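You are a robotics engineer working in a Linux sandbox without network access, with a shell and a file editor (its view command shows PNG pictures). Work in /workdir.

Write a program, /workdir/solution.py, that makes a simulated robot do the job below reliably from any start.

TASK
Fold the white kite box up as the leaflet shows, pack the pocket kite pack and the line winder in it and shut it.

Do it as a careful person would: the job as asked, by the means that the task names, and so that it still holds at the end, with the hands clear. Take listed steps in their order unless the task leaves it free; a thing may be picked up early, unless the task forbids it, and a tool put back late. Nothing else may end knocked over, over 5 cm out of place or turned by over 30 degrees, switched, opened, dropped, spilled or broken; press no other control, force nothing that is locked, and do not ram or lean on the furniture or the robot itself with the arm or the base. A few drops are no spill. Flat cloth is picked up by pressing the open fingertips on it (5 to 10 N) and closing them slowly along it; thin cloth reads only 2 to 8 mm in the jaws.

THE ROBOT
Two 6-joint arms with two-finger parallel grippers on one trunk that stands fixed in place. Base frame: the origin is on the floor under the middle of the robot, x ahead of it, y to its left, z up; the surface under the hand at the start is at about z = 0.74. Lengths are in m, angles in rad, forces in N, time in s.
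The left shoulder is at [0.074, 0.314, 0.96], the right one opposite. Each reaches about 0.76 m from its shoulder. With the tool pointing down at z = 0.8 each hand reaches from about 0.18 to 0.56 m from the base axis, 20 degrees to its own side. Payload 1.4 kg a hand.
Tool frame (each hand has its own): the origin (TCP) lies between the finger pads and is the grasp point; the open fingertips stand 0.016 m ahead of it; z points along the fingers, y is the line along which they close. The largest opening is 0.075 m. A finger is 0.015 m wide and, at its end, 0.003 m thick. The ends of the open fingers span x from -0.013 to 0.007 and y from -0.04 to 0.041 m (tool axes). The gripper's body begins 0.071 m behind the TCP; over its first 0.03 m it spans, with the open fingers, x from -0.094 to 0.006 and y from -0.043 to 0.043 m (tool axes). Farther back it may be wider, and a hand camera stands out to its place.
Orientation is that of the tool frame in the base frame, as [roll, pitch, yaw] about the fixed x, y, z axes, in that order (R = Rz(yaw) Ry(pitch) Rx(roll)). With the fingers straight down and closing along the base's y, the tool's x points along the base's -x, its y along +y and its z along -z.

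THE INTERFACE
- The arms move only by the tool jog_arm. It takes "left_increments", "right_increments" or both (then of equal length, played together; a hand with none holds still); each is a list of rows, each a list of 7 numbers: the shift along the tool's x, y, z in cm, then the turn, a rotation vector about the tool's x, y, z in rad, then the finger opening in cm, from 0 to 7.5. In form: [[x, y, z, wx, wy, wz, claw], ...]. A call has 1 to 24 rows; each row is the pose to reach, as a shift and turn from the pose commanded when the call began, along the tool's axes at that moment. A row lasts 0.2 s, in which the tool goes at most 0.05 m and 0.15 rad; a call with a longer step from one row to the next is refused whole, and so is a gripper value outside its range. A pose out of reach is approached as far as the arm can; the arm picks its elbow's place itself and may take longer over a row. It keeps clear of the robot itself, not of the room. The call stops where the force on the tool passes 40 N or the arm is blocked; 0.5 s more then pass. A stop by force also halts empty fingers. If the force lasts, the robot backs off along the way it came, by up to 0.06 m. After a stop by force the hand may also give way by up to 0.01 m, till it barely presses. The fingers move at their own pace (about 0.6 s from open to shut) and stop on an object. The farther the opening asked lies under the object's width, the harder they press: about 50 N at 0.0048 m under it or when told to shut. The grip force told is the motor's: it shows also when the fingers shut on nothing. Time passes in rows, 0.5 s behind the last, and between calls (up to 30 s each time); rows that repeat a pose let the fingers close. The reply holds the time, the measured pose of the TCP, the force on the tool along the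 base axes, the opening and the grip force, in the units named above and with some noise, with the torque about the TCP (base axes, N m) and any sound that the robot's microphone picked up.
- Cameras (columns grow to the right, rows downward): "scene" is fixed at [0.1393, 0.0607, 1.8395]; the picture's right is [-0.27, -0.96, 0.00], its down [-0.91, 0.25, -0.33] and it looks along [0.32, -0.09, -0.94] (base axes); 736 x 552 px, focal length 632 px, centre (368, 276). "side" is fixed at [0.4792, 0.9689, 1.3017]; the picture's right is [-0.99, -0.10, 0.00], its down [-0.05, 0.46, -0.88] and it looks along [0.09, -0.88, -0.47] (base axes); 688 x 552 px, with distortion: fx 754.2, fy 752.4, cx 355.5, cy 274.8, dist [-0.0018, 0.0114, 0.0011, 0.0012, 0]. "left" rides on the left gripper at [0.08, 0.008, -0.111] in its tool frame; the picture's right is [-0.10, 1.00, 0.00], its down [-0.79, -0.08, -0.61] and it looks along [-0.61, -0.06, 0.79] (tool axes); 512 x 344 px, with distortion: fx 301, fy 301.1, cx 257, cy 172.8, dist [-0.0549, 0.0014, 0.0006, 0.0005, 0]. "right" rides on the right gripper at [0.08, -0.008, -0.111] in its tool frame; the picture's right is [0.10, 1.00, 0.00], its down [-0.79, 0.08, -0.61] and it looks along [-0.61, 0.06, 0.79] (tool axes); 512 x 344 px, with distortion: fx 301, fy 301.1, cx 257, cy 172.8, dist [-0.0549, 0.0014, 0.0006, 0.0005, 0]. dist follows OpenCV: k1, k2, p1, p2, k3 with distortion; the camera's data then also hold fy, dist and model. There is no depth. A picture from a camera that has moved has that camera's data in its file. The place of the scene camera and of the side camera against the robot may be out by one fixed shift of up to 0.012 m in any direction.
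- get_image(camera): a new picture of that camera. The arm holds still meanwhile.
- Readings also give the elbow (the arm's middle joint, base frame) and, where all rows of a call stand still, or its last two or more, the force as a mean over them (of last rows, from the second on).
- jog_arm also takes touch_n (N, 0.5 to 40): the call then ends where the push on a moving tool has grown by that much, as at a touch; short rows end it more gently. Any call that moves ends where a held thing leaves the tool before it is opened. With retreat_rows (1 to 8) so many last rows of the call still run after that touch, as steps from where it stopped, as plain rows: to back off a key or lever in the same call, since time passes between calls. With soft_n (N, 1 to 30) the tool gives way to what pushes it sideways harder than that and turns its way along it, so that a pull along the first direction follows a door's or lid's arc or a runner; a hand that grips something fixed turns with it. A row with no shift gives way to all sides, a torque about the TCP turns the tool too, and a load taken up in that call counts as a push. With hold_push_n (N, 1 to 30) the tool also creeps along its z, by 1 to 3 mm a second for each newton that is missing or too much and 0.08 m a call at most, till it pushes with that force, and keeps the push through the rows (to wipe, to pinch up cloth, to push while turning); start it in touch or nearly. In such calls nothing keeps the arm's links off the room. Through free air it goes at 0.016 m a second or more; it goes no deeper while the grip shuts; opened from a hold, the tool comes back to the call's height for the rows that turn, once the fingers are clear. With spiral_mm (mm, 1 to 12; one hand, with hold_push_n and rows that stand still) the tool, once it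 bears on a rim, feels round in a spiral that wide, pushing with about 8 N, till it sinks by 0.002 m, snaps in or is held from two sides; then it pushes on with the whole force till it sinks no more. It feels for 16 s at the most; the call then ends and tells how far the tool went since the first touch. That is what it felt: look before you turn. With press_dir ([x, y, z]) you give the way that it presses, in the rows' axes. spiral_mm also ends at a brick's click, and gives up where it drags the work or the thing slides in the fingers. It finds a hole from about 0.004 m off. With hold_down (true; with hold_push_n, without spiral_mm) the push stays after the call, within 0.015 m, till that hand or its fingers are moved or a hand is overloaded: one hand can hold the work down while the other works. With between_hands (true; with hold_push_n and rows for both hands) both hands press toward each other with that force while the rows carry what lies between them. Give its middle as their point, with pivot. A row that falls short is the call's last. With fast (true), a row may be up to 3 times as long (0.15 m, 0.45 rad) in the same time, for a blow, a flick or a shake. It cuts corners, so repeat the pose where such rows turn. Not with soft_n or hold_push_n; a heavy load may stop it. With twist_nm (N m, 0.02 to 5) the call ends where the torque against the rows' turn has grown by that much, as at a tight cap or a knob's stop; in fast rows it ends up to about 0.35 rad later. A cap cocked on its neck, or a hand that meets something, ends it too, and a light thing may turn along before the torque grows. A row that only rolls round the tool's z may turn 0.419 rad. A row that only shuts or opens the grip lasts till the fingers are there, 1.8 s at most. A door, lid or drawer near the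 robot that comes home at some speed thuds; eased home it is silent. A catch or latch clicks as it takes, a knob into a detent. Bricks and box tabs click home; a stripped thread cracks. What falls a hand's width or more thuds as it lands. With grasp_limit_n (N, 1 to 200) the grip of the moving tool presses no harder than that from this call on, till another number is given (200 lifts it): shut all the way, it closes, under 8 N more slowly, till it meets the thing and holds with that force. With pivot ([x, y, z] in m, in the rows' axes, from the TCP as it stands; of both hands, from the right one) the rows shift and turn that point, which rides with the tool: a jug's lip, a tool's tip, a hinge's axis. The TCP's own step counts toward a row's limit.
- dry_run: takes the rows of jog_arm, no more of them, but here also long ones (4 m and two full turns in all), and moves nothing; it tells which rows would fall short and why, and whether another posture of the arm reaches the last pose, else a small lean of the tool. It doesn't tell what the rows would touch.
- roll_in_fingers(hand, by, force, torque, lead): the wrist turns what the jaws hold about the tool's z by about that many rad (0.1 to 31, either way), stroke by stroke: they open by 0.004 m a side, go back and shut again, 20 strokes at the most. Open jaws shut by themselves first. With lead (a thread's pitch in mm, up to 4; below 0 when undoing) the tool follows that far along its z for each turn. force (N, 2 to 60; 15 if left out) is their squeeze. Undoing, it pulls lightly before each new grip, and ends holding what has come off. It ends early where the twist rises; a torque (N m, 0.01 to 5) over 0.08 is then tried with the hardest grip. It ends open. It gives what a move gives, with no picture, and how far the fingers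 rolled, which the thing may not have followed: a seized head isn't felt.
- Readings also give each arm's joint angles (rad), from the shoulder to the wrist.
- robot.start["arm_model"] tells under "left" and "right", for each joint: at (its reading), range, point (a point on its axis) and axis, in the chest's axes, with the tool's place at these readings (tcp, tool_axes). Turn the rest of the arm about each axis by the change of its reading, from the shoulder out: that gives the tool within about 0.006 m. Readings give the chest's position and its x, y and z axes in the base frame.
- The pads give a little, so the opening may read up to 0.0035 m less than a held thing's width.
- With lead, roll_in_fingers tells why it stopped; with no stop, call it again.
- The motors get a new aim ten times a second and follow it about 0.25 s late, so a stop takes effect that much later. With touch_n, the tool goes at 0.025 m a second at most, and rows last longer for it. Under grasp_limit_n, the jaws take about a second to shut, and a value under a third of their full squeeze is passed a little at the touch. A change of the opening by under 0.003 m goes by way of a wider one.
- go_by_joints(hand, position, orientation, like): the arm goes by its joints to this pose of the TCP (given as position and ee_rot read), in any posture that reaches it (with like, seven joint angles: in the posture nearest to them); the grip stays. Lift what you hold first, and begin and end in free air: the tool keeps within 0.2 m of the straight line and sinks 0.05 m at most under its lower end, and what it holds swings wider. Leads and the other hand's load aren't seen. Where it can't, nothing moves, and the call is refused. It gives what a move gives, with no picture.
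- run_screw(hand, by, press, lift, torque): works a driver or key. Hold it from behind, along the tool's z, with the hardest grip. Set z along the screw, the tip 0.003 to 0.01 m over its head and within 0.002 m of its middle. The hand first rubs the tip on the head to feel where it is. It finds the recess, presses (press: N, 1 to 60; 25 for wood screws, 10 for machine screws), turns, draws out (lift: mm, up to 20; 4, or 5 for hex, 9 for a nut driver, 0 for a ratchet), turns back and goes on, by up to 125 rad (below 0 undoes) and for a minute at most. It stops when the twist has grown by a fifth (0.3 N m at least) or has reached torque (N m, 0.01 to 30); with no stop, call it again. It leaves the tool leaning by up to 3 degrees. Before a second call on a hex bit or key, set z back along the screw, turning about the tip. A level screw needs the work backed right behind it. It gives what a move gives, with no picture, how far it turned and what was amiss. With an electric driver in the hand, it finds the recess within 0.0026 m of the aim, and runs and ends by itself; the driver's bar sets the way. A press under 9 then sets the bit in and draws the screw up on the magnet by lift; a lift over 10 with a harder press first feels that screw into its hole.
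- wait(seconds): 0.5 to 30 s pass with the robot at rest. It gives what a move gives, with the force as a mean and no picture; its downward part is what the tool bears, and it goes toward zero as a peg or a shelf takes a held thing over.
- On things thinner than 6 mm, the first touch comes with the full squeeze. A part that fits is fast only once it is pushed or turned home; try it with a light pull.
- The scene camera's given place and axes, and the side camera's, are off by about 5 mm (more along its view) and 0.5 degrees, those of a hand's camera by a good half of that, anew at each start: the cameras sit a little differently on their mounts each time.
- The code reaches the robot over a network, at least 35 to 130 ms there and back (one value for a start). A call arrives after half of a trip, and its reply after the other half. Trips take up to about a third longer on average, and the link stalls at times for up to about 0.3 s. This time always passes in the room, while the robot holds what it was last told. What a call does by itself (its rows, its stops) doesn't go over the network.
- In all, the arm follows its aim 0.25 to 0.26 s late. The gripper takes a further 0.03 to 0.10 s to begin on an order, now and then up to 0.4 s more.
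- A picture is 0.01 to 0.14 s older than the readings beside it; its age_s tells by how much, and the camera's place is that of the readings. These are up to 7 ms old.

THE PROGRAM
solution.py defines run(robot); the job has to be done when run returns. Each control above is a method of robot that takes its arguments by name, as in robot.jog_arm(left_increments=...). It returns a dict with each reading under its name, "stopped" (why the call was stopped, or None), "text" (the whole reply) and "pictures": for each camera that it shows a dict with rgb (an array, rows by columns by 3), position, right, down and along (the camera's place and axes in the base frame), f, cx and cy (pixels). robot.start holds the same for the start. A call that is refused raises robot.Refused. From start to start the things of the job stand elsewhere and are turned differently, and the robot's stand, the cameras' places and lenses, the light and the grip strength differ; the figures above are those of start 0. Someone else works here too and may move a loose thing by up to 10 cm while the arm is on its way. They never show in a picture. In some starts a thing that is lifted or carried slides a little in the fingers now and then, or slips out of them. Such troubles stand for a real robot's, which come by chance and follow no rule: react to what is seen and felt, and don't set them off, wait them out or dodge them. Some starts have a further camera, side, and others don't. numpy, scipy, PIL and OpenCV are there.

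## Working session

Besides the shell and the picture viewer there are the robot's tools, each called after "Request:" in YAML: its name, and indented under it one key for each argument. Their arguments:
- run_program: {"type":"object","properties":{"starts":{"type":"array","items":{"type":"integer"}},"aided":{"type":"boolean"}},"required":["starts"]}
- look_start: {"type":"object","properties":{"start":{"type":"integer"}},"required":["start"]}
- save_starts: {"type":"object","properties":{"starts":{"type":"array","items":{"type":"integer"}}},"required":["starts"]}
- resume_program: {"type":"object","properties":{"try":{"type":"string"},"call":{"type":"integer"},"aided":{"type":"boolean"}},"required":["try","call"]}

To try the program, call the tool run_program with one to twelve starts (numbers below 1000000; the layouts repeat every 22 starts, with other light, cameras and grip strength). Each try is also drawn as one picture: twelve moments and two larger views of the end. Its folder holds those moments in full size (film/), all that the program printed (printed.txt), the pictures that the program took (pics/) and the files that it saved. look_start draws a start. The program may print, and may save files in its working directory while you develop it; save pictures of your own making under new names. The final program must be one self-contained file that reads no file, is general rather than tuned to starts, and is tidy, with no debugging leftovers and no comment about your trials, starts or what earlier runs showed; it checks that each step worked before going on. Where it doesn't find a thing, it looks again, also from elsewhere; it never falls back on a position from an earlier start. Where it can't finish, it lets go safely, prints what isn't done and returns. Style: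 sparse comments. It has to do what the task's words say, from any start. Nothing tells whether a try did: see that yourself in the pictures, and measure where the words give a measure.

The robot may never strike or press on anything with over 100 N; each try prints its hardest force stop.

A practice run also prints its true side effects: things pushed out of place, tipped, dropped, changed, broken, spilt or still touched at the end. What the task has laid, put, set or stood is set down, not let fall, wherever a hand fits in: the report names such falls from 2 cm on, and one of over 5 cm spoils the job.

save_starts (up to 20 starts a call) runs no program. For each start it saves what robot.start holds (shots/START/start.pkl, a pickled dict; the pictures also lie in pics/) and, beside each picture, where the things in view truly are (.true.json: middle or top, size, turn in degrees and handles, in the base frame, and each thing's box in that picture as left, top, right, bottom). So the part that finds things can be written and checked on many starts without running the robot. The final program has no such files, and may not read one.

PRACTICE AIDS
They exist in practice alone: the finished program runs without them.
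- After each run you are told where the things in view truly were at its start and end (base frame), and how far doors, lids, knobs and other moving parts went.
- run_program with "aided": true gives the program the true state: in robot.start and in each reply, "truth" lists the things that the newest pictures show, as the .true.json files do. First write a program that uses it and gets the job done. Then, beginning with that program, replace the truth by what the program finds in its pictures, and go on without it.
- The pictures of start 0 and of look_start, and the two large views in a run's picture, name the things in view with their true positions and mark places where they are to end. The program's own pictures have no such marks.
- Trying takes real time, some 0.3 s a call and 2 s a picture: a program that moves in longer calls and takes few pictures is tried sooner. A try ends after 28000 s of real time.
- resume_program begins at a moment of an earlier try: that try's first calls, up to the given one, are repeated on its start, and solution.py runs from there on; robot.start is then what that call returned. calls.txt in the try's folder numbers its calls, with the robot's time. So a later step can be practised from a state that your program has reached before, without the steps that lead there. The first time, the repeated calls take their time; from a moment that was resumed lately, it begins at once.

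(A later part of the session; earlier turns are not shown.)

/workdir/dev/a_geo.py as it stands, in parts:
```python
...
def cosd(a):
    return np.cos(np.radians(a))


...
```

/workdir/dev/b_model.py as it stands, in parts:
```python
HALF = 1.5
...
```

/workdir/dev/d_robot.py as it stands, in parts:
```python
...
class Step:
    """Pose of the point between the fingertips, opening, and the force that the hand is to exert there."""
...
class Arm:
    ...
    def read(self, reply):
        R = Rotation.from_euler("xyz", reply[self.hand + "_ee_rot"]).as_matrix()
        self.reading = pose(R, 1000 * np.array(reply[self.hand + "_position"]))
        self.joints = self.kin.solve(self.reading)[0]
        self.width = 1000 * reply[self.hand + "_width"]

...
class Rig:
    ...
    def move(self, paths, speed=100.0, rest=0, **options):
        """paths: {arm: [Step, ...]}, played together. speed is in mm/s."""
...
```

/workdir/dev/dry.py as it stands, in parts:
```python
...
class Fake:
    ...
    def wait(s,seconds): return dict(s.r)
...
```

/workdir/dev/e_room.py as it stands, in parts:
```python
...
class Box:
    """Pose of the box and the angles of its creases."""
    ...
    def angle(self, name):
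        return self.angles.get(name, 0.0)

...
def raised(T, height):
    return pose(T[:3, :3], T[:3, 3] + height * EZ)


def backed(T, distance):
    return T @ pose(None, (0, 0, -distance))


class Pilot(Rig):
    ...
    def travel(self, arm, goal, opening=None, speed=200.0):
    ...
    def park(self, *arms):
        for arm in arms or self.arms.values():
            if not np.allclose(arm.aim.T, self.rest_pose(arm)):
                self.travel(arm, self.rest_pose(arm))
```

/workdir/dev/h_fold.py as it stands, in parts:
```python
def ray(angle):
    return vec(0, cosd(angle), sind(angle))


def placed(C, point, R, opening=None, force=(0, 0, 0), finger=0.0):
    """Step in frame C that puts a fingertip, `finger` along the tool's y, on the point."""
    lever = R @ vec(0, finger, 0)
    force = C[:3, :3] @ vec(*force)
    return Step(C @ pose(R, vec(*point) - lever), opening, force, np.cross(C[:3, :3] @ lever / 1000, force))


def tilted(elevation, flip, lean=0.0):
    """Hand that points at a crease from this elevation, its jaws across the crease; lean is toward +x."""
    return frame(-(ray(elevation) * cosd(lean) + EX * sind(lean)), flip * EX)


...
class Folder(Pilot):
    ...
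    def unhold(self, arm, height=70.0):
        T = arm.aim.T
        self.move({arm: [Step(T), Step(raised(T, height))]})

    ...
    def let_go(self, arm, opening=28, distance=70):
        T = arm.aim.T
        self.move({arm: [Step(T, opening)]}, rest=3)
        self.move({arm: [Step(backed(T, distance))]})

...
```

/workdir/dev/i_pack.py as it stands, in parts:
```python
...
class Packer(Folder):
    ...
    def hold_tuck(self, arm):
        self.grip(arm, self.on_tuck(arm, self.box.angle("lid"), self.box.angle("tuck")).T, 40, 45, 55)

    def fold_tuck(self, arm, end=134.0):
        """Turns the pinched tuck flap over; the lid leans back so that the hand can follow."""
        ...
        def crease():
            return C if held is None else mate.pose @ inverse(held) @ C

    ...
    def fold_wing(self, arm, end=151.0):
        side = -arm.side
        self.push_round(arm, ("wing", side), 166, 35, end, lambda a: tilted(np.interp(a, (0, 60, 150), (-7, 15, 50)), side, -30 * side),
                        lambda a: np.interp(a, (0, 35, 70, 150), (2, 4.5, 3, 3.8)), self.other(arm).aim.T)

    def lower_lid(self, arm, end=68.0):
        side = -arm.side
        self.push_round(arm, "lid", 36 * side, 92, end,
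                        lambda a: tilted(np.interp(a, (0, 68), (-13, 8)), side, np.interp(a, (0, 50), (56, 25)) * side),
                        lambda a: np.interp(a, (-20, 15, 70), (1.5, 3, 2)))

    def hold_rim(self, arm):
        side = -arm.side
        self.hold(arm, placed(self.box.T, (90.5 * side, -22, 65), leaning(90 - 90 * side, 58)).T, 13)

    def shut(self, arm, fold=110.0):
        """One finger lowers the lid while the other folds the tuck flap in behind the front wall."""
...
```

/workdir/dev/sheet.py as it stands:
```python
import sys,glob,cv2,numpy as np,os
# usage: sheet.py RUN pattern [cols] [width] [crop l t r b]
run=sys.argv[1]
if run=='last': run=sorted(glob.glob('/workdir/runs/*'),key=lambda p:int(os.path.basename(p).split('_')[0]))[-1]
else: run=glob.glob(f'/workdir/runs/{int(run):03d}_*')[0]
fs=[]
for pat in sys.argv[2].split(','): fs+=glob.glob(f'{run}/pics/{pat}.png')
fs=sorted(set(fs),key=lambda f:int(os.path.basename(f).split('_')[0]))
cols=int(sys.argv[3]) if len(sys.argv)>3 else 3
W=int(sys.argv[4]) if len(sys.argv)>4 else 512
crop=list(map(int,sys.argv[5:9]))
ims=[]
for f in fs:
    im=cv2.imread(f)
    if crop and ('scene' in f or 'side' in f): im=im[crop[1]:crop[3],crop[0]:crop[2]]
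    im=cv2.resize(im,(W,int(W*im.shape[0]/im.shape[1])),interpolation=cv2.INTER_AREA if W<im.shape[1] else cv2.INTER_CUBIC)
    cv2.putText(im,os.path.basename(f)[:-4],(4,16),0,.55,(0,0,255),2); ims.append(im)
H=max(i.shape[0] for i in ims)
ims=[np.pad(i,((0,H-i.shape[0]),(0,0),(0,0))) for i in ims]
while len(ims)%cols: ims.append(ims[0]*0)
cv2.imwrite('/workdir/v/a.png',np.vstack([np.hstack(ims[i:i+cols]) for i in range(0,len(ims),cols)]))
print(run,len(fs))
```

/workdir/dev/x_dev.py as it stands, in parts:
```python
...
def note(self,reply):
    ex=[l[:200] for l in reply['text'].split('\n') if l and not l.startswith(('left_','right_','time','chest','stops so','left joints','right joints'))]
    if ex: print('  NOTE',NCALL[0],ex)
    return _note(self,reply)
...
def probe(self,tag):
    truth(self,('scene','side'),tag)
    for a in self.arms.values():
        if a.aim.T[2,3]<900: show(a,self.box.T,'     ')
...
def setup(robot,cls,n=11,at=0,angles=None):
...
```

```bash
cd /workdir; cat dev/i_pack.py dev/x_dev.py dev/e1.py dev/mk.sh dev/log.sh
```

```text
PACK, WINDER = "pocket kite pack", "line winder"
SIZES = {PACK: vec(130, 46, 19), WINDER: vec(116, 44, 17)}


class Packer(Folder):
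    """Packs the things, folds the lid's flaps and shuts the box."""

    def grip(self, arm, T, opening=35, distance=70, force=45):
        self.travel(arm, backed(T, distance), opening)
        self.move({arm: [Step(T, opening)]}, 70)
        self.move({arm: [Step(T, 0)]}, rest=5, grasp_limit_n=force)

    def take(self, arm, name):
        """Picks a thing up across its width; returns its pose in the hand."""
        T, height = self.things.pop(name), SIZES[name][2]

        def hand(flip):
            return pose(frame(-EZ, flip * T[:3, 0]), (*T[:2, 3], TABLE + height - 12))

        grasp = hand(self.best_flip(arm, lambda flip: [Step(hand(flip))]))
        self.travel(arm, raised(grasp, 60), 72)
        self.move({arm: [Step(raised(grasp, 15)), Step(grasp)]}, 50)
        self.move({arm: [Step(grasp, 0)]}, rest=6, grasp_limit_n=30)
        self.move({arm: [Step(raised(grasp, 20)), Step(raised(grasp, 120))]})
        return grasp

    def put(self, arm, name, v, lean):
        _, width, height = SIZES[name]

        def hand(v, rise, lean):
            rise += height - 9 + width / 2 * abs(sind(lean))
            return placed(self.box.T, (0, v, rise), tilted(90 + lean, -arm.side)).T

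        way = [hand(v / 4, 85, max(lean, 8)), hand(v / 2, 42, (lean + max(lean, 4)) / 2), hand(v, 20, lean)]
        spot = hand(v, 0, lean)
        self.travel(arm, way[0])
        self.move({arm: [Step(T) for T in way[1:]]}, 60)
        self.move({arm: [Step(spot), Step(spot, None, -2 * EZ)]}, 25)
        self.probe("down")
        self.move({arm: [Step(spot, arm.width + 9)]}, rest=4)
        self.move({arm: [Step(T) for T in way[::-1]]}, 70)

    def on_tuck(self, arm, lid, fold, torque=0.0, pull=0.0):
        side, C = -arm.side, self.box.bent({"lid": lid}).crease("tuck", -34 * arm.side)
        step = placed(C, 25 * ray(fold), tilted(fold, side, 36 * side), 0, -pull * EZ)
        step.wrench[3:] += C[:3, 0] * (torque + 0.025 * pull * cosd(fold))
        return step

    def hold_tuck(self, arm):
        self.grip(arm, self.on_tuck(arm, self.box.angle("lid"), self.box.angle("tuck")).T, 40, 45, 55)

    def fold_tuck(self, arm, end=134.0):
        """Turns the pinched tuck flap over; the lid leans back so that the hand can follow."""
        first, free = self.box.angle("lid"), 0.68 * (end - 17)
        way = np.array([(first, self.box.angle("tuck"), 0, 0), (first, 20, 0.3, 2.5), (0, 50, 0.25, 2.5), (-25, 92, 0.18, 4), (-52, end, 0.2, 3.5)])
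        for a, b in zip(way, way[1:]):
            self.move({arm: [self.on_tuck(arm, *row) for row in np.linspace(a, b, 5)[1:]]}, 60, rest=2)
            self.probe("fold")
        self.note(self.robot.wait(seconds=4))
        self.move({arm: [self.on_tuck(arm, *row) for row in np.linspace(way[-1], (-35, free, 0, 0), 4)[1:]]}, 60)
        self.move({arm: [self.on_tuck(arm, *row) for row in np.linspace((-35, free, 0, 0), (12, free - 10, 0, -2.5), 7)[1:]]}, 60, rest=3)
        self.move({arm: [self.on_tuck(arm, -2, free - 5)]}, 60)
        self.let_go(arm, 34, 55)

    def push_round(self, arm, name, along, radius, end, hand, need, held=None):
        """Pushes a panel round its crease with the shut fingers, a little at a time, as hard as it takes.
        hand and need give the hand's turn and the force at an angle; the other hand may have pinched the lid at held."""
        mate, angle, extra, C = self.other(arm), self.box.angle(name), 0.0, self.box.crease(name, along)

        def crease():
            return C if held is None else mate.pose @ inverse(held) @ C

        def thickness(angle):
            return HALF + np.abs(ray(angle + 90) @ hand(angle)) @ vec(7.5, 3, 0)

        def step(angle, gap=0.0, push=0.0):
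            point = radius * ray(angle) - (gap + thickness(angle)) * ray(angle + 90)
            return placed(crease(), point, hand(angle), 0, push * ray(angle + 86))

        def play(steps, speed):
            paths = {arm: steps}
            if held is not None:
                back = [-0.9 * s.wrench[:3] for s in steps]
                paths[mate] = [Step(held, 0, f, np.cross(s.T[:3, 3] - held[:3, 3], f) / 1300) for s, f in zip(steps, back)]
            self.move(paths, speed, rest=1)

        near = step(angle, 15).T
        self.travel(arm, max(raised(near, 30), backed(near, 40), key=arm.margin), 0)
        play([step(angle, 10)], 70)
        for _ in range(12):
            goal = min(angle + min(22, 1400 / radius), end)
            play([step(a, 0, need(a) + extra) for a in ((angle + goal) / 2, goal)], 50)
            tip = apply(inverse(crease()), arm.pose[:3, 3])[1:]
            angle = goal + wrap(heading(tip) - goal) + np.degrees(thickness(goal) / np.linalg.norm(tip))
            extra = np.clip(extra + np.clip(0.003 * radius * (goal - angle), -2, 1.0), -1, 3)
            truth(self, tag=f"goal {goal:.0f} got {angle:.0f} r {np.linalg.norm(tip):.0f} extra {extra:.1f}")
            if angle > end - 3:
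                break
        self.note(self.robot.wait(seconds=3))
        free = 0.68 * (angle - 17) - min(14, 500 / radius)
        play([step(a) for a in np.linspace(angle, free, 6)] + [Step(backed(step(free, 4).T, 55))], 80)

    def fold_wing(self, arm, end=151.0):
        side = -arm.side
        self.push_round(arm, ("wing", side), 166, 35, end, lambda a: tilted(np.interp(a, (0, 60, 150), (-7, 15, 50)), side, -30 * side),
                        lambda a: np.interp(a, (0, 35, 70, 150), (2, 4.5, 3, 3.8)), self.other(arm).aim.T)

    def lower_lid(self, arm, end=68.0):
        side = -arm.side
        self.push_round(arm, "lid", 36 * side, 92, end,
                        lambda a: tilted(np.interp(a, (0, 68), (-13, 8)), side, np.interp(a, (0, 50), (56, 25)) * side),
                        lambda a: np.interp(a, (-20, 15, 70), (1.5, 3, 2)))

    def hold_rim(self, arm):
        side = -arm.side
        self.hold(arm, placed(self.box.T, (90.5 * side, -22, 65), leaning(90 - 90 * side, 58)).T, 13)

    def shut(self, arm, fold=110.0):
        """One finger lowers the lid while the other folds the tuck flap in behind the front wall."""
        side, C, radius = -arm.side, self.box.crease("lid"), 87.0

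        def step(angle, elevation, opening, gap=0.0, press=1.2):
            R, ahead = tilted(elevation, side, 18 * side), ray(angle + 90)
            gap += HALF + abs(ahead @ R[:, 0]) * 7.5
            point = radius * ray(angle) - gap * ahead
            return placed(C, point, R, opening, press * ahead, -side * opening / 2)

        def astride(angle, fold):
            span = (109.6 - radius) * ray(0) + 26 * ray(fold) + 3 * (ray(fold - 90) + ray(90))
            return angle, angle + heading(span[1:]) - 90, np.linalg.norm(span)

        def run(*rows, speed=40, **options):
            steps = [step(*row) for a, b in zip(rows, rows[1:]) for row in np.linspace(a, b, 6)[1:]]
            self.move({arm: steps}, speed, rest=2, **options)

        first = self.box.angle("lid")
        self.travel(arm, backed(step(first, 2, 74, 14).T, 40), 74)
        self.move({arm: [step(first, 2, 74, 8, 0)]}, 70)
        run((first, 2, 74), (46, 6, 66), speed=40)
        self.probe("lid")
        run((46, 6, 66), astride(48, 70), astride(50, fold), grasp_limit_n=40)
        self.probe("tuck")
        run(astride(50, fold), astride(72, fold), speed=25)
        self.probe("in")
        run(astride(72, fold), (74, 8, 44), (88, 0, 60), speed=30)
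        self.probe("down")
        self.move({arm: [step(91, 0, 60, press=8)]}, 25)
        self.probe("pressed")
        self.note(self.robot.wait(seconds=6))
        self.move({arm: [step(90, 0, 60, press=0), Step(raised(step(90, 0, 60).T, 70))]}, 40)

import pickle, os, sys
np.set_printoptions(precision=1,suppress=True,linewidth=160)
LOGF=open('log.txt','w')
def print(*a,**k):
    import builtins; builtins.print(*a,**k,file=LOGF); LOGF.flush()
NCALL=[0]
class Counting:
    def __init__(s,r): s.r=r; s.start=r.start; s.Refused=r.Refused
    def __getattr__(s,n):
        def f(**k):
            NCALL[0]+=1; return getattr(s.r,n)(**k)
        return f
_note=Rig.note
def note(self,reply):
    ex=[l[:200] for l in reply['text'].split('\n') if l and not l.startswith(('left_','right_','time','chest','stops so','left joints','right joints'))]
    if ex: print('  NOTE',NCALL[0],ex)
    return _note(self,reply)
Rig.note=note
LONG={'front wall':'front','back wall':'back','lid':'lid','tuck flap':'tuck'}
for _s,_n in ((1,'right'),(-1,'left')):
    for _k,_v in {'front ear':'front ear','back ear':'back ear','lid wing':'wing','outer wall':'outer','wall top':'top','inner wall':'inner'}.items(): LONG[f'{_n} {_k}']=(_v,_s)
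def short(n): return n if isinstance(n,str) else ''.join(w[0] for w in n[0].split())+'+-'[n[1]<0]
LAST={}
def fmt(box):
    ch=[k for k in NAMES if abs(box.angle(k)-LAST.get(k,0))>1.4]; LAST.update({k:box.angle(k) for k in ch})
    return f"{box.T[:2,3].round().astype(int).tolist()} {heading(box.T[:3,0]):.0f} "+' '.join(f'{short(k)}={box.angle(k):.0f}' for k in ch)
def truth(self,cams=('scene',),tag=''):
    seen={}
    for c in cams:
        for x in self.robot.get_image(camera=c).get('truth') or []:
            n=x['name']
            if n=='white kite box':
                self.box=Box(pose(turn(EZ,x['yaw']),(x['centre'][0]*1000,x['centre'][1]*1000,740)),self.box.angles if self.box else {})
                if x['tilt']>1: tag+=f" tilt {x['tilt']}"
            elif n[15:] in LONG:
                k=LONG[n[15:]]; self.box.angles[k]=x['now']; seen[k]=x
            elif n in('pocket kite pack','line winder'): self.things[n]=pose(turn(EZ,x['yaw']),1000*np.array(x['centre']))
    if 'back' not in seen:
        for k in ('lid',('wing',1),('wing',-1)):
            if k in seen and 'centre' in seen[k] and abs(self.box.angle('lid'))<3:
                p=apply(inverse(self.box.T),1000*np.array(seen[k]['centre'])); self.box.angles['back']=heading(p[1:]-(56.5,1.5)) if abs(self.box.angle(k))<4 else self.box.angle('back')
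    print(NCALL[0],tag,fmt(self.box))
def probe(self,tag):
    truth(self,('scene','side'),tag)
    for a in self.arms.values():
        if a.aim.T[2,3]<900: show(a,self.box.T,'     ')
Pilot.probe=probe
def show(arm,B,tag=''):
    t=lambda T: (inverse(B)@T)[:3,3]
    print(tag,arm.hand[0],'tip',t(arm.pose),'aim',t(arm.aim.T),'F',B[:3,:3].T@arm.force,'w',round(arm.width,1))
CAL={11:{'left':[-1.66,-.88,-.51,-.1,-2.75,2.38],'right':[.06,.5,-2.6,1.7,1.87,-4.4]},17:{'left':[.1,-.75,-.54,-.84,.46,.24],'right':[.15,.2,-1.7,.9,1.9,.82]}}
def setup(robot,cls,n=11,at=0,angles=None):
    robot=Counting(robot); NCALL[0]=at
    if 'arm_model' not in robot.start or 'left_position' not in robot.start:
        now=robot.wait(seconds=.5); robot.start={**pickle.load(open(f'/workdir/shots/{n}/start.pkl','rb')),**now}
    rig=cls(robot); L,R=rig.arms['left'],rig.arms['right']
    for a in (L,R):
        a.offsets=np.radians(CAL[n][a.hand]); a.shift[2]=-3.5*(a is L); a.adopt(); rig.swing(a,raised(a.pose,2)) if a.pose[2,3]>820 else rig.move({a:[Step(a.pose,0 if a.width<6 else a.width)]})
    if angles: rig.box=Box(np.eye(4),angles)
    truth(rig,('scene','side'))
    return rig,L,R
WATCH={'arms':[],'cams':(),'C':None}
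_play=Rig.play
def play(self,rows,**o):
    r=_play(self,rows,**o)
    if WATCH['arms']:
        if WATCH['cams'] and any(a in rows for a in WATCH['arms']): truth(self,WATCH['cams'])
        for a in WATCH['arms']:
            if a in rows:
                B=WATCH['C'] if WATCH['C'] is not None else self.box.T
                P=inverse(B)@a.pose; A=inverse(B)@a.aim.T
                f=lambda T: [apply(T,(0,s*a.width/2,0)) for s in (1,-1)]
                print('   ',NCALL[0],a.hand[0],'w',round(a.width,1),'tips',*[t.round().astype(int).tolist() for t in f(P)],'err',(P[:3,3]-A[:3,3]).round().astype(int).tolist(),'F',(B[:3,:3].T@a.force).round().astype(int).tolist())
    return r
Rig.play=play
ERECT={'front':86,'back':88,('wing',1):94,('wing',-1):96,**{(k,s):90 for k in ('front ear','back ear','outer','top','inner') for s in (1,-1)}}
_truth=truth
def truth(job,cams=('scene',),tag=''):
    b=job.box
    if tag.startswith(('goal','fold')): job.box=Box(b.T,b.angles); _truth(job,cams,tag); job.box=b
    else: _truth(job,cams,tag)
def run(robot):
    job,L,R=setup(robot,Packer,at=495,angles=ERECT)
    job.things={}; job.unhold(L); truth(job,('scene','side')); job.hold_rim(L)
    job.lower_lid(R); job.unhold(L); job.probe('lowered'); job.hold_rim(L); job.probe('held')
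    job.shut(R); job.unhold(L); job.park(); job.probe('end'); job.robot.wait(seconds=20); job.probe('end')
#!/bin/bash
cd /workdir/dev; cat [a-w]_*.py > /dev/null; cat $(ls [a-s]_*.py) x_dev.py $1 > ../solution.py; python3 -m py_compile ../solution.py; date
#!/bin/bash
d=$(ls -d /workdir/runs/* | sort -t/ -k4 -n | tail -${2:-1}); for r in $d; do echo == $r; cut -c1-220 $r/log.txt | tail -${1:-40}; done
```

```bash
cd /workdir; cat > dev/e1.py <<'EOF'
ERECT={'front':86,'back':88,**{(k,s):90 for k in ('front ear','back ear','outer','top','inner') for s in (1,-1)}}
_truth=truth
def truth(job,cams=('scene',),tag=''):
    b=job.box
    if tag.startswith(('goal','fold')): job.box=Box(b.T,b.angles); _truth(job,cams,tag); job.box=b
    else: _truth(job,cams,tag)
def run(robot):
    job,L,R=setup(robot,Packer,at=417,angles=ERECT)
    job.things={}
    def look(tag=''): truth(job,('scene','side'),tag); job.things={}
    job.hold_tuck(L); job.fold_wing(R); job.let_go(L,34,45); job.park(); look('wing1')
    job.hold_tuck(R); job.fold_wing(L); look('wing2')
    job.hold_rim(L); job.fold_tuck(R); job.park(R); look('tuck')
    job.unhold(L); look('free')
EOF
dev/mk.sh e1.py; cat dev/dry.py; cat dev/t_lib.py
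```

```text
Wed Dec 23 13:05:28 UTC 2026
# usage: dry.py x y yaw   -- runs solution.py on a perfect arm, no physics
import sys,pickle,os,runpy,time,numpy as np
from scipy.spatial.transform import Rotation as Ro
os.makedirs('/tmp/dry',exist_ok=True); os.chdir('/tmp/dry')
x,y,yaw=map(float,sys.argv[1:4])
class Fake:
    Refused=RuntimeError
    def __init__(s):
        s.start=pickle.load(open('/workdir/shots/11/start.pkl','rb')); s.r={k:v for k,v in s.start.items() if k.startswith(('left_','right_'))}; s.r.update(text='',stopped=None); s.first=True; s.t=0
    def jog_arm(s,**k):
        for h in ('left','right'):
            rows=k.get(h+'_increments')
            if not rows: continue
            a=np.array([[0]*7]+rows); st=np.linalg.norm(np.diff(a[:,:3],axis=0),axis=1).max(); assert st<5,st
            R=Ro.from_euler('xyz',s.r[h+'_ee_rot']); l=rows[-1]
            s.r[h+'_position']=list(np.array(s.r[h+'_position'])+R.apply(l[:3])/100); s.r[h+'_ee_rot']=list((R*Ro.from_rotvec(l[3:6])).as_euler('xyz')); s.r[h+'_width']=max(l[6]/100,.0025)
        return dict(s.r)
    def go_by_joints(s,hand,position,orientation):
        s.r[hand+'_position']=position; s.r[hand+'_ee_rot']=orientation; return dict(s.r)
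    def wait(s,seconds): return dict(s.r)
    def get_image(s,camera):
        t=[dict(name='white kite box',yaw=yaw,centre=[x/1000,y/1000,.74],tilt=0)] if s.first else []
        s.first=False; return {'truth':t}
t=time.process_time()
try: runpy.run_path('/workdir/solution.py')['run'](Fake())
finally: print(''.join(l for l in open('log.txt') if not l.startswith('   '))[-1500:],'cpu',round(time.process_time()-t,1))
import pickle,sys,glob
for f in sorted(glob.glob('/workdir/dev/[a-s]_*.py')): exec(open(f).read())
np.set_printoptions(precision=2,suppress=True,linewidth=170)
st=pickle.load(open('/workdir/shots/11/start.pkl','rb'))
class Fake: start=st
ARM={h:Arm(st,h) for h in HANDS}
L,R=ARM['left'],ARM['right']
def marg(arm,T): return arm.kin.solve(T@inverse(TIP))[1]
def why(arm,T):
    q,m=arm.kin.solve(T@inverse(TIP)); return np.degrees(q).round(),round(m,2)
def box(x,y,yaw,**k): return Box(pose(turn(EZ,yaw),(x,y,740)),k)
def skin(width=0):
    """points on the gripper, fingertip frame"""
    pts=[]
    prof=[(0,-7,8,3),(-35,-30,9,7.5),(-72,-58,9,24),(-91,-94,9,24)]
    for z in np.arange(0,-92,-7.):
        x0,x1,t=[np.interp(-z,[-p[0] for p in prof],[p[i] for p in prof]) for i in (1,2,3)]
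        for x in np.linspace(x0,x1,4):
            for s in (1,-1): pts+=[(x,s*(width/2+t),z),(x,s*width/2,z)]
    pts+=[(x,y,z) for x in np.linspace(-94,7,6) for y in np.linspace(-45,45,5) for z in (-86,-115)]
    pts+=[(-44+34*cosd(a),34*sind(a),z) for a in range(0,360,45) for z in (-140,-170,-200,-230)]
    pts+=[(88+x,y,-132+z) for x in (-22,22) for y in (-25,25) for z in (-22,22)]+[(x,0,-140) for x in (10,35,60)]
    return np.array(pts)
def gap(b,T,pts):
    P=apply(T,pts); return min(b.distance(P).min(),P[:,2].min()-740)
```

Request:
resume_program:
  try: "047_start11"
  call: 417
  aided: true

```text
start 11: the program ran to its end; ended at 819 s after 85 calls; force stops 0; side effects: none; picture: runs/058_start11/film.png
truly, at the start (base frame, m): white kite box middle [0.427, 0.127, 0.741], turned -88.0 degrees; pocket kite pack middle [0.482, 0.465, 0.749], turned -140.0 degrees; white kite box inside top [0.431, 0.127, 0.743], turned -88.0 degrees; line winder middle [0.51, -0.203, 0.748], turned 90.0 degrees; white kite box left inner wall middle [0.419, 0.315, 0.741], turned to 0.0 degrees (shut 90.0, open 0.0); white kite box left wall top middle [0.421, 0.282, 0.741], turned to 0.0 degrees (shut 90.0, open 0.0); white kite box left front ear middle [0.338, 0.238, 0.741], turned to -0.0 degrees (shut 90.0, open 0.0); white kite box left outer wall middle [0.422, 0.25, 0.741], turned to -0.0 degrees (shut 90.0, open 0.0); white kite box right inner wall middle [0.435, -0.061, 0.741], turned to 0.0 degrees (shut 90.0, open 0.0)
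truly, at the end (base frame, m): white kite box middle [0.389, 0.013, 0.741], turned -87.0 degrees; pocket kite pack middle [0.42, 0.017, 0.752], turned 93.0 degrees; white kite box inside top [0.393, 0.013, 0.743], turned -87.0 degrees; line winder middle [0.364, 0.022, 0.751], turned -87.0 degrees; white kite box left lid wing middle [0.423, 0.096, 0.856], turned to 89.9 degrees (shut 90.0, open 0.0); white kite box left wall top middle [0.384, 0.103, 0.801], turned to 83.5 degrees (shut 90.0, open 0.0); white kite box left front ear middle [0.35, 0.101, 0.772], turned to 89.4 degrees (shut 90.0, open 0.0); white kite box left inner wall middle [0.385, 0.099, 0.772], turned to 95.8 degrees (shut 90.0, open 0.0); white kite box left outer wall middle [0.384, 0.106, 0.771], turned to 89.5 degrees (shut 90.0, open 0.0); white kite box tuck flap middle [0.425, 0.014, 0.92], turned to 68.1 degrees (shut 90.0, open 0.0); white kite box lid middle [0.448, 0.015, 0.855], turned to 2.4 degrees (shut 90.0, open 0.0); white kite box front wall middle [0.329, 0.01, 0.771], turned to 84.5 degrees (shut 90.0, open 0.0); white kite box back wall middle [0.447, 0.015, 0.771], turned to 87.2 degrees (shut 90.0, open 0.0); white kite box right lid wing middle [0.43, -0.067, 0.856], turned to 91.3 degrees (shut 90.0, open 0.0); white kite box right wall top middle [0.393, -0.077, 0.801], turned to 82.7 degrees (shut 90.0, open 0.0); white kite box right inner wall middle [0.393, -0.074, 0.772], turned to 96.5 degrees (shut 90.0, open 0.0)
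truly, parts that move: white kite box left inner wall turns from 90 (shut) to 0 (open) degrees: 0 at the start, 0 to 95.8 on the way, 95.8 at the end; white kite box left wall top turns from 90 (shut) to 0 (open) degrees: 0 at the start, 0 to 83.5 on the way, 83.5 at the end; white kite box left front ear turns from 90 (shut) to 0 (open) degrees: -0 at the start, -0 to 89.5 on the way, 89.4 at the end; white kite box left outer wall turns from 90 (shut) to 0 (open) degrees: -0 at the start, -0 to 89.7 on the way, 89.5 at the end; white kite box right inner wall turns from 90 (shut) to 0 (open) degrees: 0 at the start, 0 to 96.8 on the way, 96.5 at the end; white kite box left lid wing turns from 90 (shut) to 0 (open) degrees: 0 at the start, 0 to 155.8 on the way, 89.9 at the end; white kite box right lid wing turns from 90 (shut) to 0 (open) degrees: -0.2 at the start, -0.2 to 158.4 on the way, 91.3 at the end; white kite box right wall top turns from 90 (shut) to 0 (open) degrees: 82.5 at the start, 82.5 to 82.7 on the way, 82.7 at the end
```

```bash
cd /workdir; dev/log.sh 70
```

```text
== /workdir/runs/058_start11
421  [403, 11] -89 front=86 back=87 fe+=90 be+=90 o+=90 t+=82 i+=97 fe-=89 be-=90 o-=90 t-=83 i-=96
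429 goal 22 got 28 r 38 extra -0.7 [398, 12] -91 front=84 lid=-3 tuck=2 w+=26
431 goal 50 got 43 r 35 extra 0.1 [397, 13] -91 w+=44
433 goal 65 got 65 r 36 extra 0.1 [394, 13] -91 w+=69
435 goal 87 got 87 r 33 extra 0.1 [394, 12] -91 w+=94
437 goal 109 got 113 r 30 extra -0.3 [392, 11] -90 w+=120
439 goal 135 got 136 r 30 extra -0.4 [392, 10] -90 tuck=-0 w+=144
441 goal 151 got 151 r 28 extra -0.4 [392, 10] -90 lid=-1 w+=158
449 wing1 [393, 10] -90 front=86 w+=91
457 goal 22 got 31 r 38 extra -0.9 [389, 11] -88 front=84 lid=-4 tuck=3 w-=24
459 goal 53 got 50 r 36 extra -0.6 [388, 9] -88 w-=45
461 goal 72 got 68 r 36 extra -0.2 [388, 9] -89 w-=65
463 goal 90 got 88 r 34 extra 0.0 [387, 10] -89 w-=90
465 goal 110 got 115 r 32 extra -0.6 [385, 12] -89 tuck=1 w-=119
467 goal 137 got 137 r 30 extra -0.6 [385, 12] -89 lid=-2 w-=143
469 goal 151 got 151 r 28 extra -0.5 [384, 12] -90 tuck=-2 w-=155
473 wing2 [385, 12] -89 front=86 tuck=0 w-=90
480 fold [387, 13] -88 front=84 lid=0 tuck=17
      l tip [-90.1 -22.6  63.7] aim [-90.5 -22.   65. ] F [ -0.2  -0.1 -12.3] w 0.0
483 fold [388, 13] -88 lid=4 tuck=46
      l tip [-90.2 -22.8  63.5] aim [-90.5 -22.   65. ] F [ -0.2  -0.1 -12.3] w 0.0
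486 fold [388, 13] -88 back=84 lid=-13 tuck=84
      l tip [-89.9 -22.8  63.5] aim [-90.5 -22.   65. ] F [ -0.3  -0.1 -12.1] w 0.0
489 fold [389, 13] -88 lid=-37 tuck=125
      l tip [-89.9 -22.8  63.5] aim [-90.5 -22.   65. ] F [ -0.3  -0.1 -12.1] w 0.0
      r tip [ 30.  127.  143.3] aim [ 34.  125.3 127.7] F [-1.4  5.6 -4.4] w 2.2
499 tuck [389, 13] -87 back=87 lid=2 tuck=68
502 free [389, 13] -87 
```

```bash
cd /workdir
cat > dev/e1.py <<'EOF'
ERECT={'front':86,'back':87,('wing',1):91,('wing',-1):90,'tuck':68,'lid':2,**{(k,s):90 for k in ('front ear','back ear','outer','top','inner') for s in (1,-1)}}
_truth=truth
def truth(job,cams=('scene',),tag=''):
    b=job.box
    if tag.startswith(('goal','fold')): job.box=Box(b.T,b.angles); _truth(job,cams,tag); job.box=b
    else: _truth(job,cams,tag)
def run(robot):
    job,L,R=setup(robot,Packer,at=502,angles=ERECT)
    job.things={}
    def look(tag=''): truth(job,('scene','side'),tag); job.things={}
    job.hold_rim(L); job.lower_lid(R); job.unhold(L); look('lowered')
    job.hold_rim(L); job.probe('held'); job.things={}
    job.shut(R); job.unhold(L); job.park(); job.probe('end'); job.robot.wait(seconds=20); job.probe('end')
EOF
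dev/mk.sh e1.py; python3 dev/dry.py 389 13 -87
```

```text
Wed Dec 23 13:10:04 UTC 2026
506  [389, 13] -87 front=86 back=87 lid=2 tuck=68 fe+=90 be+=90 w+=91 o+=90 t+=90 i+=90 fe-=90 be-=90 w-=90 o-=90 t-=90 i-=90
515 goal 17 got 30 r 96 extra -1.0 [389, 13] -87 
517 goal 45 got 51 r 97 extra -1.0 [389, 13] -87 
519 goal 66 got 69 r 97 extra -1.0 [389, 13] -87 
524 lowered [389, 13] -87 
529 held [389, 13] -87 
534 lid [389, 13] -87 
537 tuck [389, 13] -87 
540 in [389, 13] -87 
543 down [389, 13] -87 
546 pressed [389, 13] -87 
554 end [389, 13] -87 
557 end [389, 13] -87 
 cpu 1.7
```

Request:
resume_program:
  try: "058_start11"
  call: 502
  aided: true

```text
start 11: the program ran to its end; ended at 918 s after 56 calls; force stops 0; side effects: none; picture: runs/059_start11/film.png
truly, at the start (base frame, m): white kite box middle [0.427, 0.127, 0.741], turned -88.0 degrees; pocket kite pack middle [0.482, 0.465, 0.749], turned -140.0 degrees; white kite box inside top [0.431, 0.127, 0.743], turned -88.0 degrees; line winder middle [0.51, -0.203, 0.748], turned 90.0 degrees; white kite box left inner wall middle [0.419, 0.315, 0.741], turned to 0.0 degrees (shut 90.0, open 0.0); white kite box left wall top middle [0.421, 0.282, 0.741], turned to 0.0 degrees (shut 90.0, open 0.0); white kite box left front ear middle [0.338, 0.238, 0.741], turned to -0.0 degrees (shut 90.0, open 0.0); white kite box left outer wall middle [0.422, 0.25, 0.741], turned to -0.0 degrees (shut 90.0, open 0.0); white kite box right inner wall middle [0.435, -0.061, 0.741], turned to 0.0 degrees (shut 90.0, open 0.0)
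truly, at the end (base frame, m): white kite box middle [0.383, 0.009, 0.741], turned -91.0 degrees; pocket kite pack middle [0.414, 0.011, 0.752], turned 89.0 degrees; white kite box inside top [0.387, 0.009, 0.743], turned -91.0 degrees; line winder middle [0.358, 0.02, 0.751], turned -91.0 degrees; white kite box left lid wing middle [0.381, 0.091, 0.815], turned to 89.8 degrees (shut 90.0, open 0.0); white kite box left wall top middle [0.384, 0.099, 0.801], turned to 83.5 degrees (shut 90.0, open 0.0); white kite box right wall top middle [0.381, -0.081, 0.801], turned to 82.9 degrees (shut 90.0, open 0.0); white kite box right lid wing middle [0.378, -0.072, 0.815], turned to 91.3 degrees (shut 90.0, open 0.0); white kite box left front ear middle [0.353, 0.1, 0.769], turned to 89.5 degrees (shut 90.0, open 0.0); white kite box left outer wall middle [0.384, 0.103, 0.771], turned to 89.6 degrees (shut 90.0, open 0.0); white kite box left inner wall middle [0.384, 0.096, 0.772], turned to 95.7 degrees (shut 90.0, open 0.0); white kite box right outer wall middle [0.381, -0.084, 0.771], turned to 89.6 degrees (shut 90.0, open 0.0); white kite box right inner wall middle [0.381, -0.077, 0.772], turned to 96.4 degrees (shut 90.0, open 0.0); white kite box tuck flap middle [0.324, 0.01, 0.853], turned to 58.4 degrees (shut 90.0, open 0.0); white kite box lid middle [0.393, 0.009, 0.832], turned to 53.5 degrees (shut 90.0, open 0.0); white kite box front wall middle [0.327, 0.01, 0.771], turned to 91.3 degrees (shut 90.0, open 0.0)
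truly, parts that move: white kite box left inner wall turns from 90 (shut) to 0 (open) degrees: 0 at the start, 0 to 95.8 on the way, 95.7 at the end; white kite box left wall top turns from 90 (shut) to 0 (open) degrees: 0 at the start, 0 to 83.5 on the way, 83.5 at the end; white kite box left front ear turns from 90 (shut) to 0 (open) degrees: -0 at the start, -0 to 89.5 on the way, 89.5 at the end; white kite box left outer wall turns from 90 (shut) to 0 (open) degrees: -0 at the start, -0 to 89.7 on the way, 89.6 at the end; white kite box right inner wall turns from 90 (shut) to 0 (open) degrees: 0 at the start, 0 to 96.8 on the way, 96.4 at the end; white kite box left lid wing turns from 90 (shut) to 0 (open) degrees: 0 at the start, 0 to 155.8 on the way, 89.8 at the end; white kite box right lid wing turns from 90 (shut) to 0 (open) degrees: -0.2 at the start, -0.2 to 158.4 on the way, 91.3 at the end; white kite box right wall top turns from 90 (shut) to 0 (open) degrees: 82.5 at the start, 82.5 to 82.9 on the way, 82.9 at the end
```

```bash
cd /workdir; dev/log.sh 70; ls runs/059_start11/pics | head -50
```

```text
== /workdir/runs/059_start11
506  [389, 13] -87 front=84 back=87 lid=2 tuck=68 fe+=90 be+=90 w+=91 o+=90 t+=83 i+=96 fe-=89 be-=90 w-=90 o-=90 t-=84 i-=96
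513 goal 18 got 22 r 91 extra -1.0 [384, 10] -90 lid=18
515 goal 38 got 34 r 92 extra 0.0 [383, 10] -91 back=91 lid=23
517 goal 49 got 47 r 91 extra 0.5 [383, 10] -91 back=87 lid=38
519 goal 62 got 62 r 91 extra 0.4 [383, 10] -91 lid=56
521 goal 68 got 68 r 91 extra 0.5 [383, 10] -91 lid=63
526 lowered [383, 10] -91 lid=36
531 held [383, 10] -91 back=91
      l tip [-91.1 -24.5  62.7] aim [-90.5 -22.   65. ] F [ -0.2  -0.2 -11.7] w 0.0
536 lid [383, 10] -91 lid=49 tuck=72
      l tip [-91.1 -24.6  62.6] aim [-90.5 -22.   65. ] F [ -0.2  -0.2 -11.7] w 0.0
      r tip [  0.8 -40.6 116.9] aim [  0.  -39.5 117.4] F [ 0.  -0.7  0. ] w 66.4
539 tuck [382, 9] -91 lid=61 tuck=85
      l tip [-92.  -23.6  62.5] aim [-91.5 -21.   65. ] F [ -0.2  -0.2 -11.6] w 0.0
      r tip [ -0.1 -38.9 106.4] aim [ -1.  -25.4 110.9] F [ 0.4 -0.1 -0.2] w 32.8
542 in [382, 9] -91 front=91 lid=80 tuck=83
      l tip [-92.  -23.7  62.5] aim [-91.5 -21.   65. ] F [ -0.3  -0.2 -11.3] w 0.0
      r tip [ -2.5 -49.7  74.5] aim [ -1.  -38.4  76.7] F [-1.5  3.4 -4.6] w 32.8
545 down [382, 9] -91 lid=85 tuck=65
      l tip [-91.9 -23.8  62.5] aim [-91.5 -21.   65. ] F [ -0.3  -0.2 -11.4] w 0.0
      r tip [ -0.7 -53.7  71.2] aim [ -1.  -60.8  64.6] F [-1.7  1.  -4.4] w 60.2
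548 pressed [382, 9] -91 lid=86 tuck=48
      l tip [-91.9 -23.6  62.4] aim [-91.5 -21.   65. ] F [ -0.4  -0.3 -11.2] w 0.0
      r tip [ -3.8 -51.8  70.1] aim [ -1.  -60.9  60. ] F [ -1.3   0.6 -12.4] w 60.2
555 end [383, 9] -91 lid=54 tuck=58
558 end [383, 9] -91 
570_side.json
570_side.png
573_scene.json
573_scene.png
574_side.json
574_side.png
581_scene.json
581_scene.png
583_scene.json
583_scene.png
585_scene.json
585_scene.png
587_scene.json
587_scene.png
589_scene.json
589_scene.png
593_scene.json
593_scene.png
594_side.json
594_side.png
598_scene.json
598_scene.png
599_side.json
599_side.png
603_scene.json
603_scene.png
604_side.json
604_side.png
606_scene.json
606_scene.png
607_side.json
607_side.png
609_scene.json
609_scene.png
610_side.json
610_side.png
612_scene.json
612_scene.png
613_side.json
613_side.png
615_scene.json
615_scene.png
616_side.json
616_side.png
622_scene.json
622_scene.png
623_side.json
623_side.png
625_scene.json
625_scene.png
```

```bash
cd /workdir; python3 dev/sheet.py last '599_side,604_side,607_side,610_side,613_side,616_side' 3 520 180 130 620 470
```

```text
/workdir/runs/059_start11 6
```

View /workdir/v/a.png

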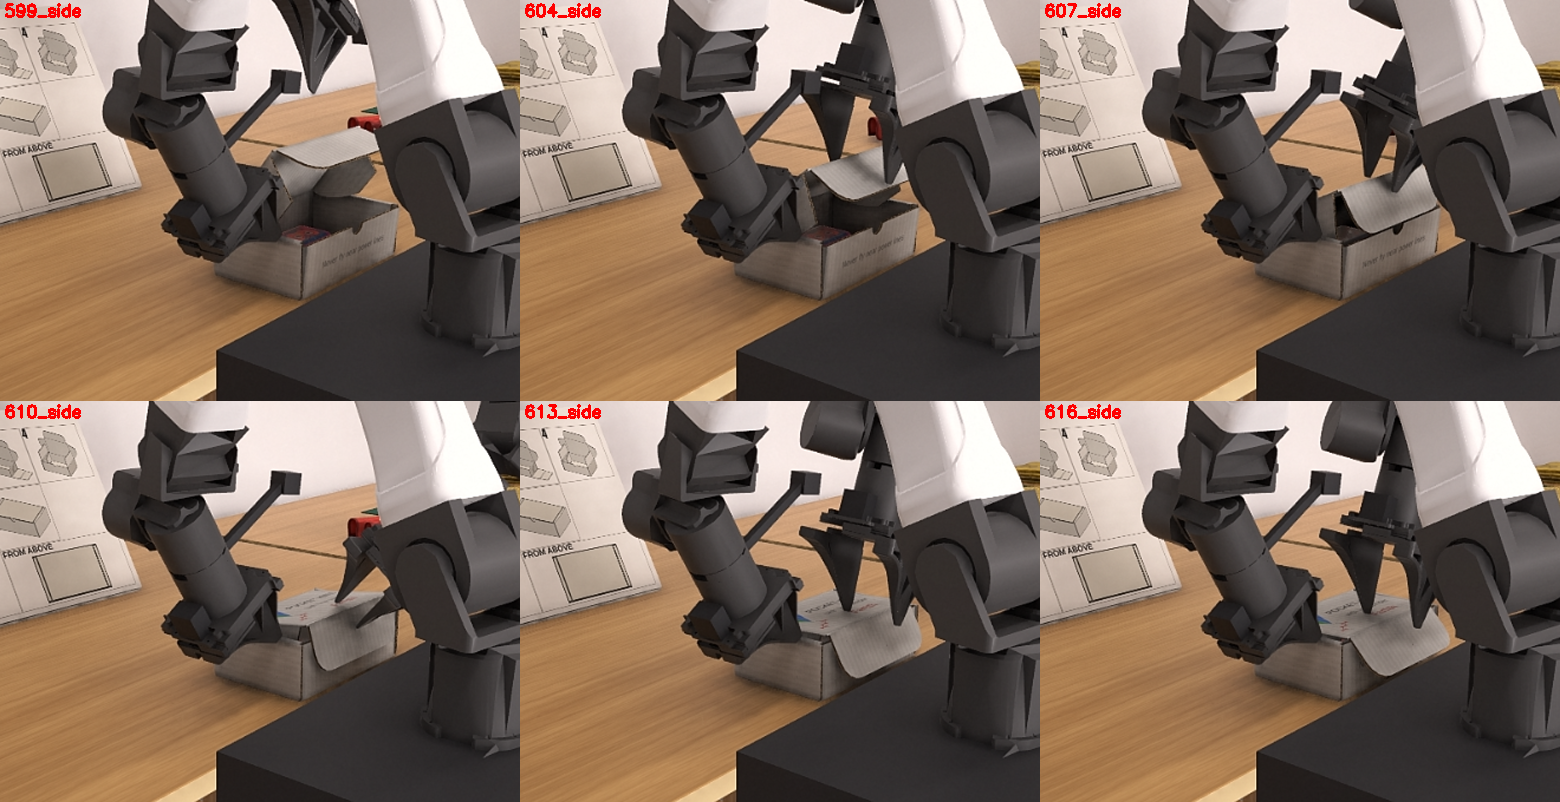

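```bash
cd /workdir; python3 - <<'EOF'
p='dev/i_pack.py'; s=open(p).read()
i=s.index("    def shut(self")
s=s[:i]+'''    def shut(self, arm, fold=128.0, reach=29.0):
        """The jaws squeeze lid and tuck flap together over their crease and lower them till the flap is behind
        the front wall; one finger then presses the lid home."""
        side, C = -arm.side, self.box.crease("lid")

        def step(angle, elevation, opening, gap=0.0, press=0.0):
            R, ahead = tilted(elevation, side, 18 * side), ray(angle + 90)
            gap += HALF + abs(ahead @ R[:, 0]) * 6
            return placed(C, (109.6 - reach) * ray(angle) - gap * ahead, R, opening, press * ahead, -side * opening / 2)

        def astride(angle, fold, press=0.0):
            return angle, angle - 90 + fold / 2, 2 * reach * cosd(fold / 2), 0, press

        def run(*rows, speed=40, **options):
            steps = [step(*row) for a, b in zip(rows, rows[1:]) for row in np.linspace(a, b, 6)[1:]]
            self.move({arm: steps}, speed, rest=2, **options)

        first, free = self.box.angle("lid"), self.box.angle("tuck")
        above = (first, max(astride(first, free)[1], -8), 64, 8, 0)
        self.travel(arm, backed(step(*above).T, 40), 64)
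        self.move({arm: [step(*above)]}, 70)
        run(above, astride(first + 5, free), astride(first + 7, 95), astride(first + 7, fold), grasp_limit_n=40)
        self.probe("tuck")
        run(astride(first + 7, fold), astride(56, fold, 1))
        self.probe("over")
        run(astride(56, fold, 1), astride(76, fold, 1.5))
        self.probe("in")
        run(astride(76, fold, 1.5), (78, 8, 48, 0, 2), (88, 0, 64, 0, 2.5), speed=30)
        self.probe("down")
        self.move({arm: [step(91, 0, 64, press=8)]}, 25)
        self.probe("pressed")
        self.note(self.robot.wait(seconds=6))
        self.move({arm: [step(90, 0, 64), Step(raised(step(90, 0, 64).T, 70))]}, 40)
'''
open(p,'w').write(s)
p='dev/e1.py'; s=open(p).read()
s=s.replace("at=502","at=526").replace("'lid':2,","'lid':36,").replace("    job.hold_rim(L); job.lower_lid(R); job.unhold(L); look('lowered')\n","")
s=s.replace("job.probe('held'); job.things={}","job.things={}")
open(p,'w').write(s)
EOF
dev/mk.sh e1.py; python3 dev/dry.py 383 10 -91
```

```text
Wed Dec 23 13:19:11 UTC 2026
530  [383, 10] -91 front=86 back=87 lid=36 tuck=68 fe+=90 be+=90 w+=91 o+=90 t+=90 i+=90 fe-=90 be-=90 w-=90 o-=90 t-=90 i-=90
538 tuck [383, 10] -91 
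541 over [383, 10] -91 
544 in [383, 10] -91 
547 down [383, 10] -91 
550 pressed [383, 10] -91 
557 end [383, 10] -91 
560 end [383, 10] -91 
 cpu 1.5
```

Request:
resume_program:
  try: "059_start11"
  call: 526
  aided: true

```text
start 11: the program ran to its end; ended at 919 s after 34 calls; force stops 0; side effects: none; picture: runs/060_start11/film.png
truly, at the start (base frame, m): white kite box middle [0.427, 0.127, 0.741], turned -88.0 degrees; pocket kite pack middle [0.482, 0.465, 0.749], turned -140.0 degrees; white kite box inside top [0.431, 0.127, 0.743], turned -88.0 degrees; line winder middle [0.51, -0.203, 0.748], turned 90.0 degrees; white kite box left inner wall middle [0.419, 0.315, 0.741], turned to 0.0 degrees (shut 90.0, open 0.0); white kite box left wall top middle [0.421, 0.282, 0.741], turned to 0.0 degrees (shut 90.0, open 0.0); white kite box left front ear middle [0.338, 0.238, 0.741], turned to -0.0 degrees (shut 90.0, open 0.0); white kite box left outer wall middle [0.422, 0.25, 0.741], turned to -0.0 degrees (shut 90.0, open 0.0); white kite box right inner wall middle [0.435, -0.061, 0.741], turned to 0.0 degrees (shut 90.0, open 0.0)
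truly, at the end (base frame, m): white kite box middle [0.383, 0.01, 0.741], turned -90.0 degrees; pocket kite pack middle [0.415, 0.012, 0.752], turned 90.0 degrees; white kite box inside top [0.387, 0.01, 0.743], turned -90.0 degrees; line winder middle [0.359, 0.02, 0.751], turned -90.0 degrees; white kite box left wall top middle [0.384, 0.1, 0.801], turned to 83.5 degrees (shut 90.0, open 0.0); white kite box right wall top middle [0.383, -0.081, 0.801], turned to 82.9 degrees (shut 90.0, open 0.0); white kite box left front ear middle [0.349, 0.1, 0.772], turned to 89.5 degrees (shut 90.0, open 0.0); white kite box left outer wall middle [0.384, 0.103, 0.771], turned to 89.5 degrees (shut 90.0, open 0.0); white kite box right front ear middle [0.348, -0.08, 0.772], turned to 89.5 degrees (shut 90.0, open 0.0); white kite box right outer wall middle [0.383, -0.084, 0.771], turned to 89.5 degrees (shut 90.0, open 0.0); white kite box left inner wall middle [0.384, 0.096, 0.772], turned to 95.7 degrees (shut 90.0, open 0.0); white kite box left lid wing middle [0.386, 0.092, 0.777], turned to 89.8 degrees (shut 90.0, open 0.0); white kite box right inner wall middle [0.383, -0.077, 0.772], turned to 96.3 degrees (shut 90.0, open 0.0); white kite box right lid wing middle [0.385, -0.072, 0.777], turned to 91.3 degrees (shut 90.0, open 0.0); white kite box lid middle [0.385, 0.01, 0.798], turned to 92.6 degrees (shut 90.0, open 0.0); white kite box front wall middle [0.324, 0.01, 0.771], turned to 83.9 degrees (shut 90.0, open 0.0)
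truly, parts that move: white kite box left inner wall turns from 90 (shut) to 0 (open) degrees: 0 at the start, 0 to 95.8 on the way, 95.7 at the end; white kite box left wall top turns from 90 (shut) to 0 (open) degrees: 0 at the start, 0 to 83.5 on the way, 83.5 at the end; white kite box left front ear turns from 90 (shut) to 0 (open) degrees: -0 at the start, -0 to 89.5 on the way, 89.5 at the end; white kite box left outer wall turns from 90 (shut) to 0 (open) degrees: -0 at the start, -0 to 89.8 on the way, 89.5 at the end; white kite box right inner wall turns from 90 (shut) to 0 (open) degrees: 0 at the start, 0 to 96.5 on the way, 96.3 at the end; white kite box left lid wing turns from 90 (shut) to 0 (open) degrees: 89.9 at the start, 89.8 to 89.9 on the way, 89.8 at the end; white kite box tuck flap turns from 90 (shut) to 0 (open) degrees: 68.1 at the start, 68.1 to 114 on the way, 86.6 at the end; white kite box lid turns from 90 (shut) to 0 (open) degrees: 2.4 at the start, 2.4 to 92.7 on the way, 92.6 at the end
```

```bash
cd /workdir; dev/log.sh 70
```

```text
== /workdir/runs/060_start11
530  [383, 10] -91 front=84 back=87 lid=36 tuck=68 fe+=90 be+=90 w+=91 o+=90 t+=83 i+=96 fe-=90 be-=90 w-=90 o-=90 t-=84 i-=96
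538 tuck [383, 10] -91 back=90 lid=49 tuck=110
      l tip [-89.9 -23.8  63. ] aim [-90.5 -22.   65. ] F [ -0.1   0.1 -11.6] w 0.0
      r tip [ -0.4 -21.3 121.3] aim [ -0.   -2.4 120.9] F [-0.1  1.8 -0.6] w 24.2
541 over [383, 10] -91 lid=62 tuck=114
      l tip [-89.9 -23.8  63. ] aim [-90.5 -22.   65. ] F [ -0.1   0.1 -11.6] w 0.0
      r tip [ -2.6 -31.1 102.8] aim [ -0.  -14.7 104.9] F [ 0.9  1.  -0.3] w 25.9
544 in [383, 10] -91 lid=84
      l tip [-89.9 -23.6  63.1] aim [-90.5 -22.   65. ] F [ -0.2   0.  -11.4] w 0.0
      r tip [ -5.2 -39.5  67.9] aim [ -0.  -25.5  76.8] F [-0.3  2.3 -2. ] w 25.9
547 down [383, 10] -90 lid=88 tuck=90
      l tip [-90.3 -22.1  63.2] aim [-90.9 -20.4  65. ] F [ -0.4  -0.2 -11.2] w 0.0
      r tip [ -0.8 -47.2  71.3] aim [ -0.9 -52.4  72.4] F [-0.6  0.2 -2.6] w 64.4
550 pressed [383, 10] -90 lid=93 tuck=86
      l tip [-90.1 -21.9  63.1] aim [-90.9 -20.4  65. ] F [ -0.6  -0.4 -10.9] w 0.0
      r tip [ -2.1 -47.6  66.3] aim [ -0.9 -52.8  68.2] F [ 1.  -1.2 -6.8] w 64.3
557 end [383, 10] -90 
560 end [383, 10] -90 
```

```bash
cd /workdir; mkdir -p old; cp -r dev old/dev_060; python3 dev/sheet.py last '*_side' 3 520 180 130 620 470; ls runs/060_start11/pics
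```

```text
/workdir/runs/060_start11 9
596_side.json
596_side.png
599_scene.json
599_scene.png
600_side.json
600_side.png
607_scene.json
607_scene.png
608_side.json
608_side.png
610_scene.json
610_scene.png
611_side.json
611_side.png
613_scene.json
613_scene.png
614_side.json
614_side.png
616_scene.json
616_scene.png
617_side.json
617_side.png
619_scene.json
619_scene.png
620_side.json
620_side.png
626_scene.json
626_scene.png
627_side.json
627_side.png
629_scene.json
629_scene.png
630_side.json
630_side.png
```

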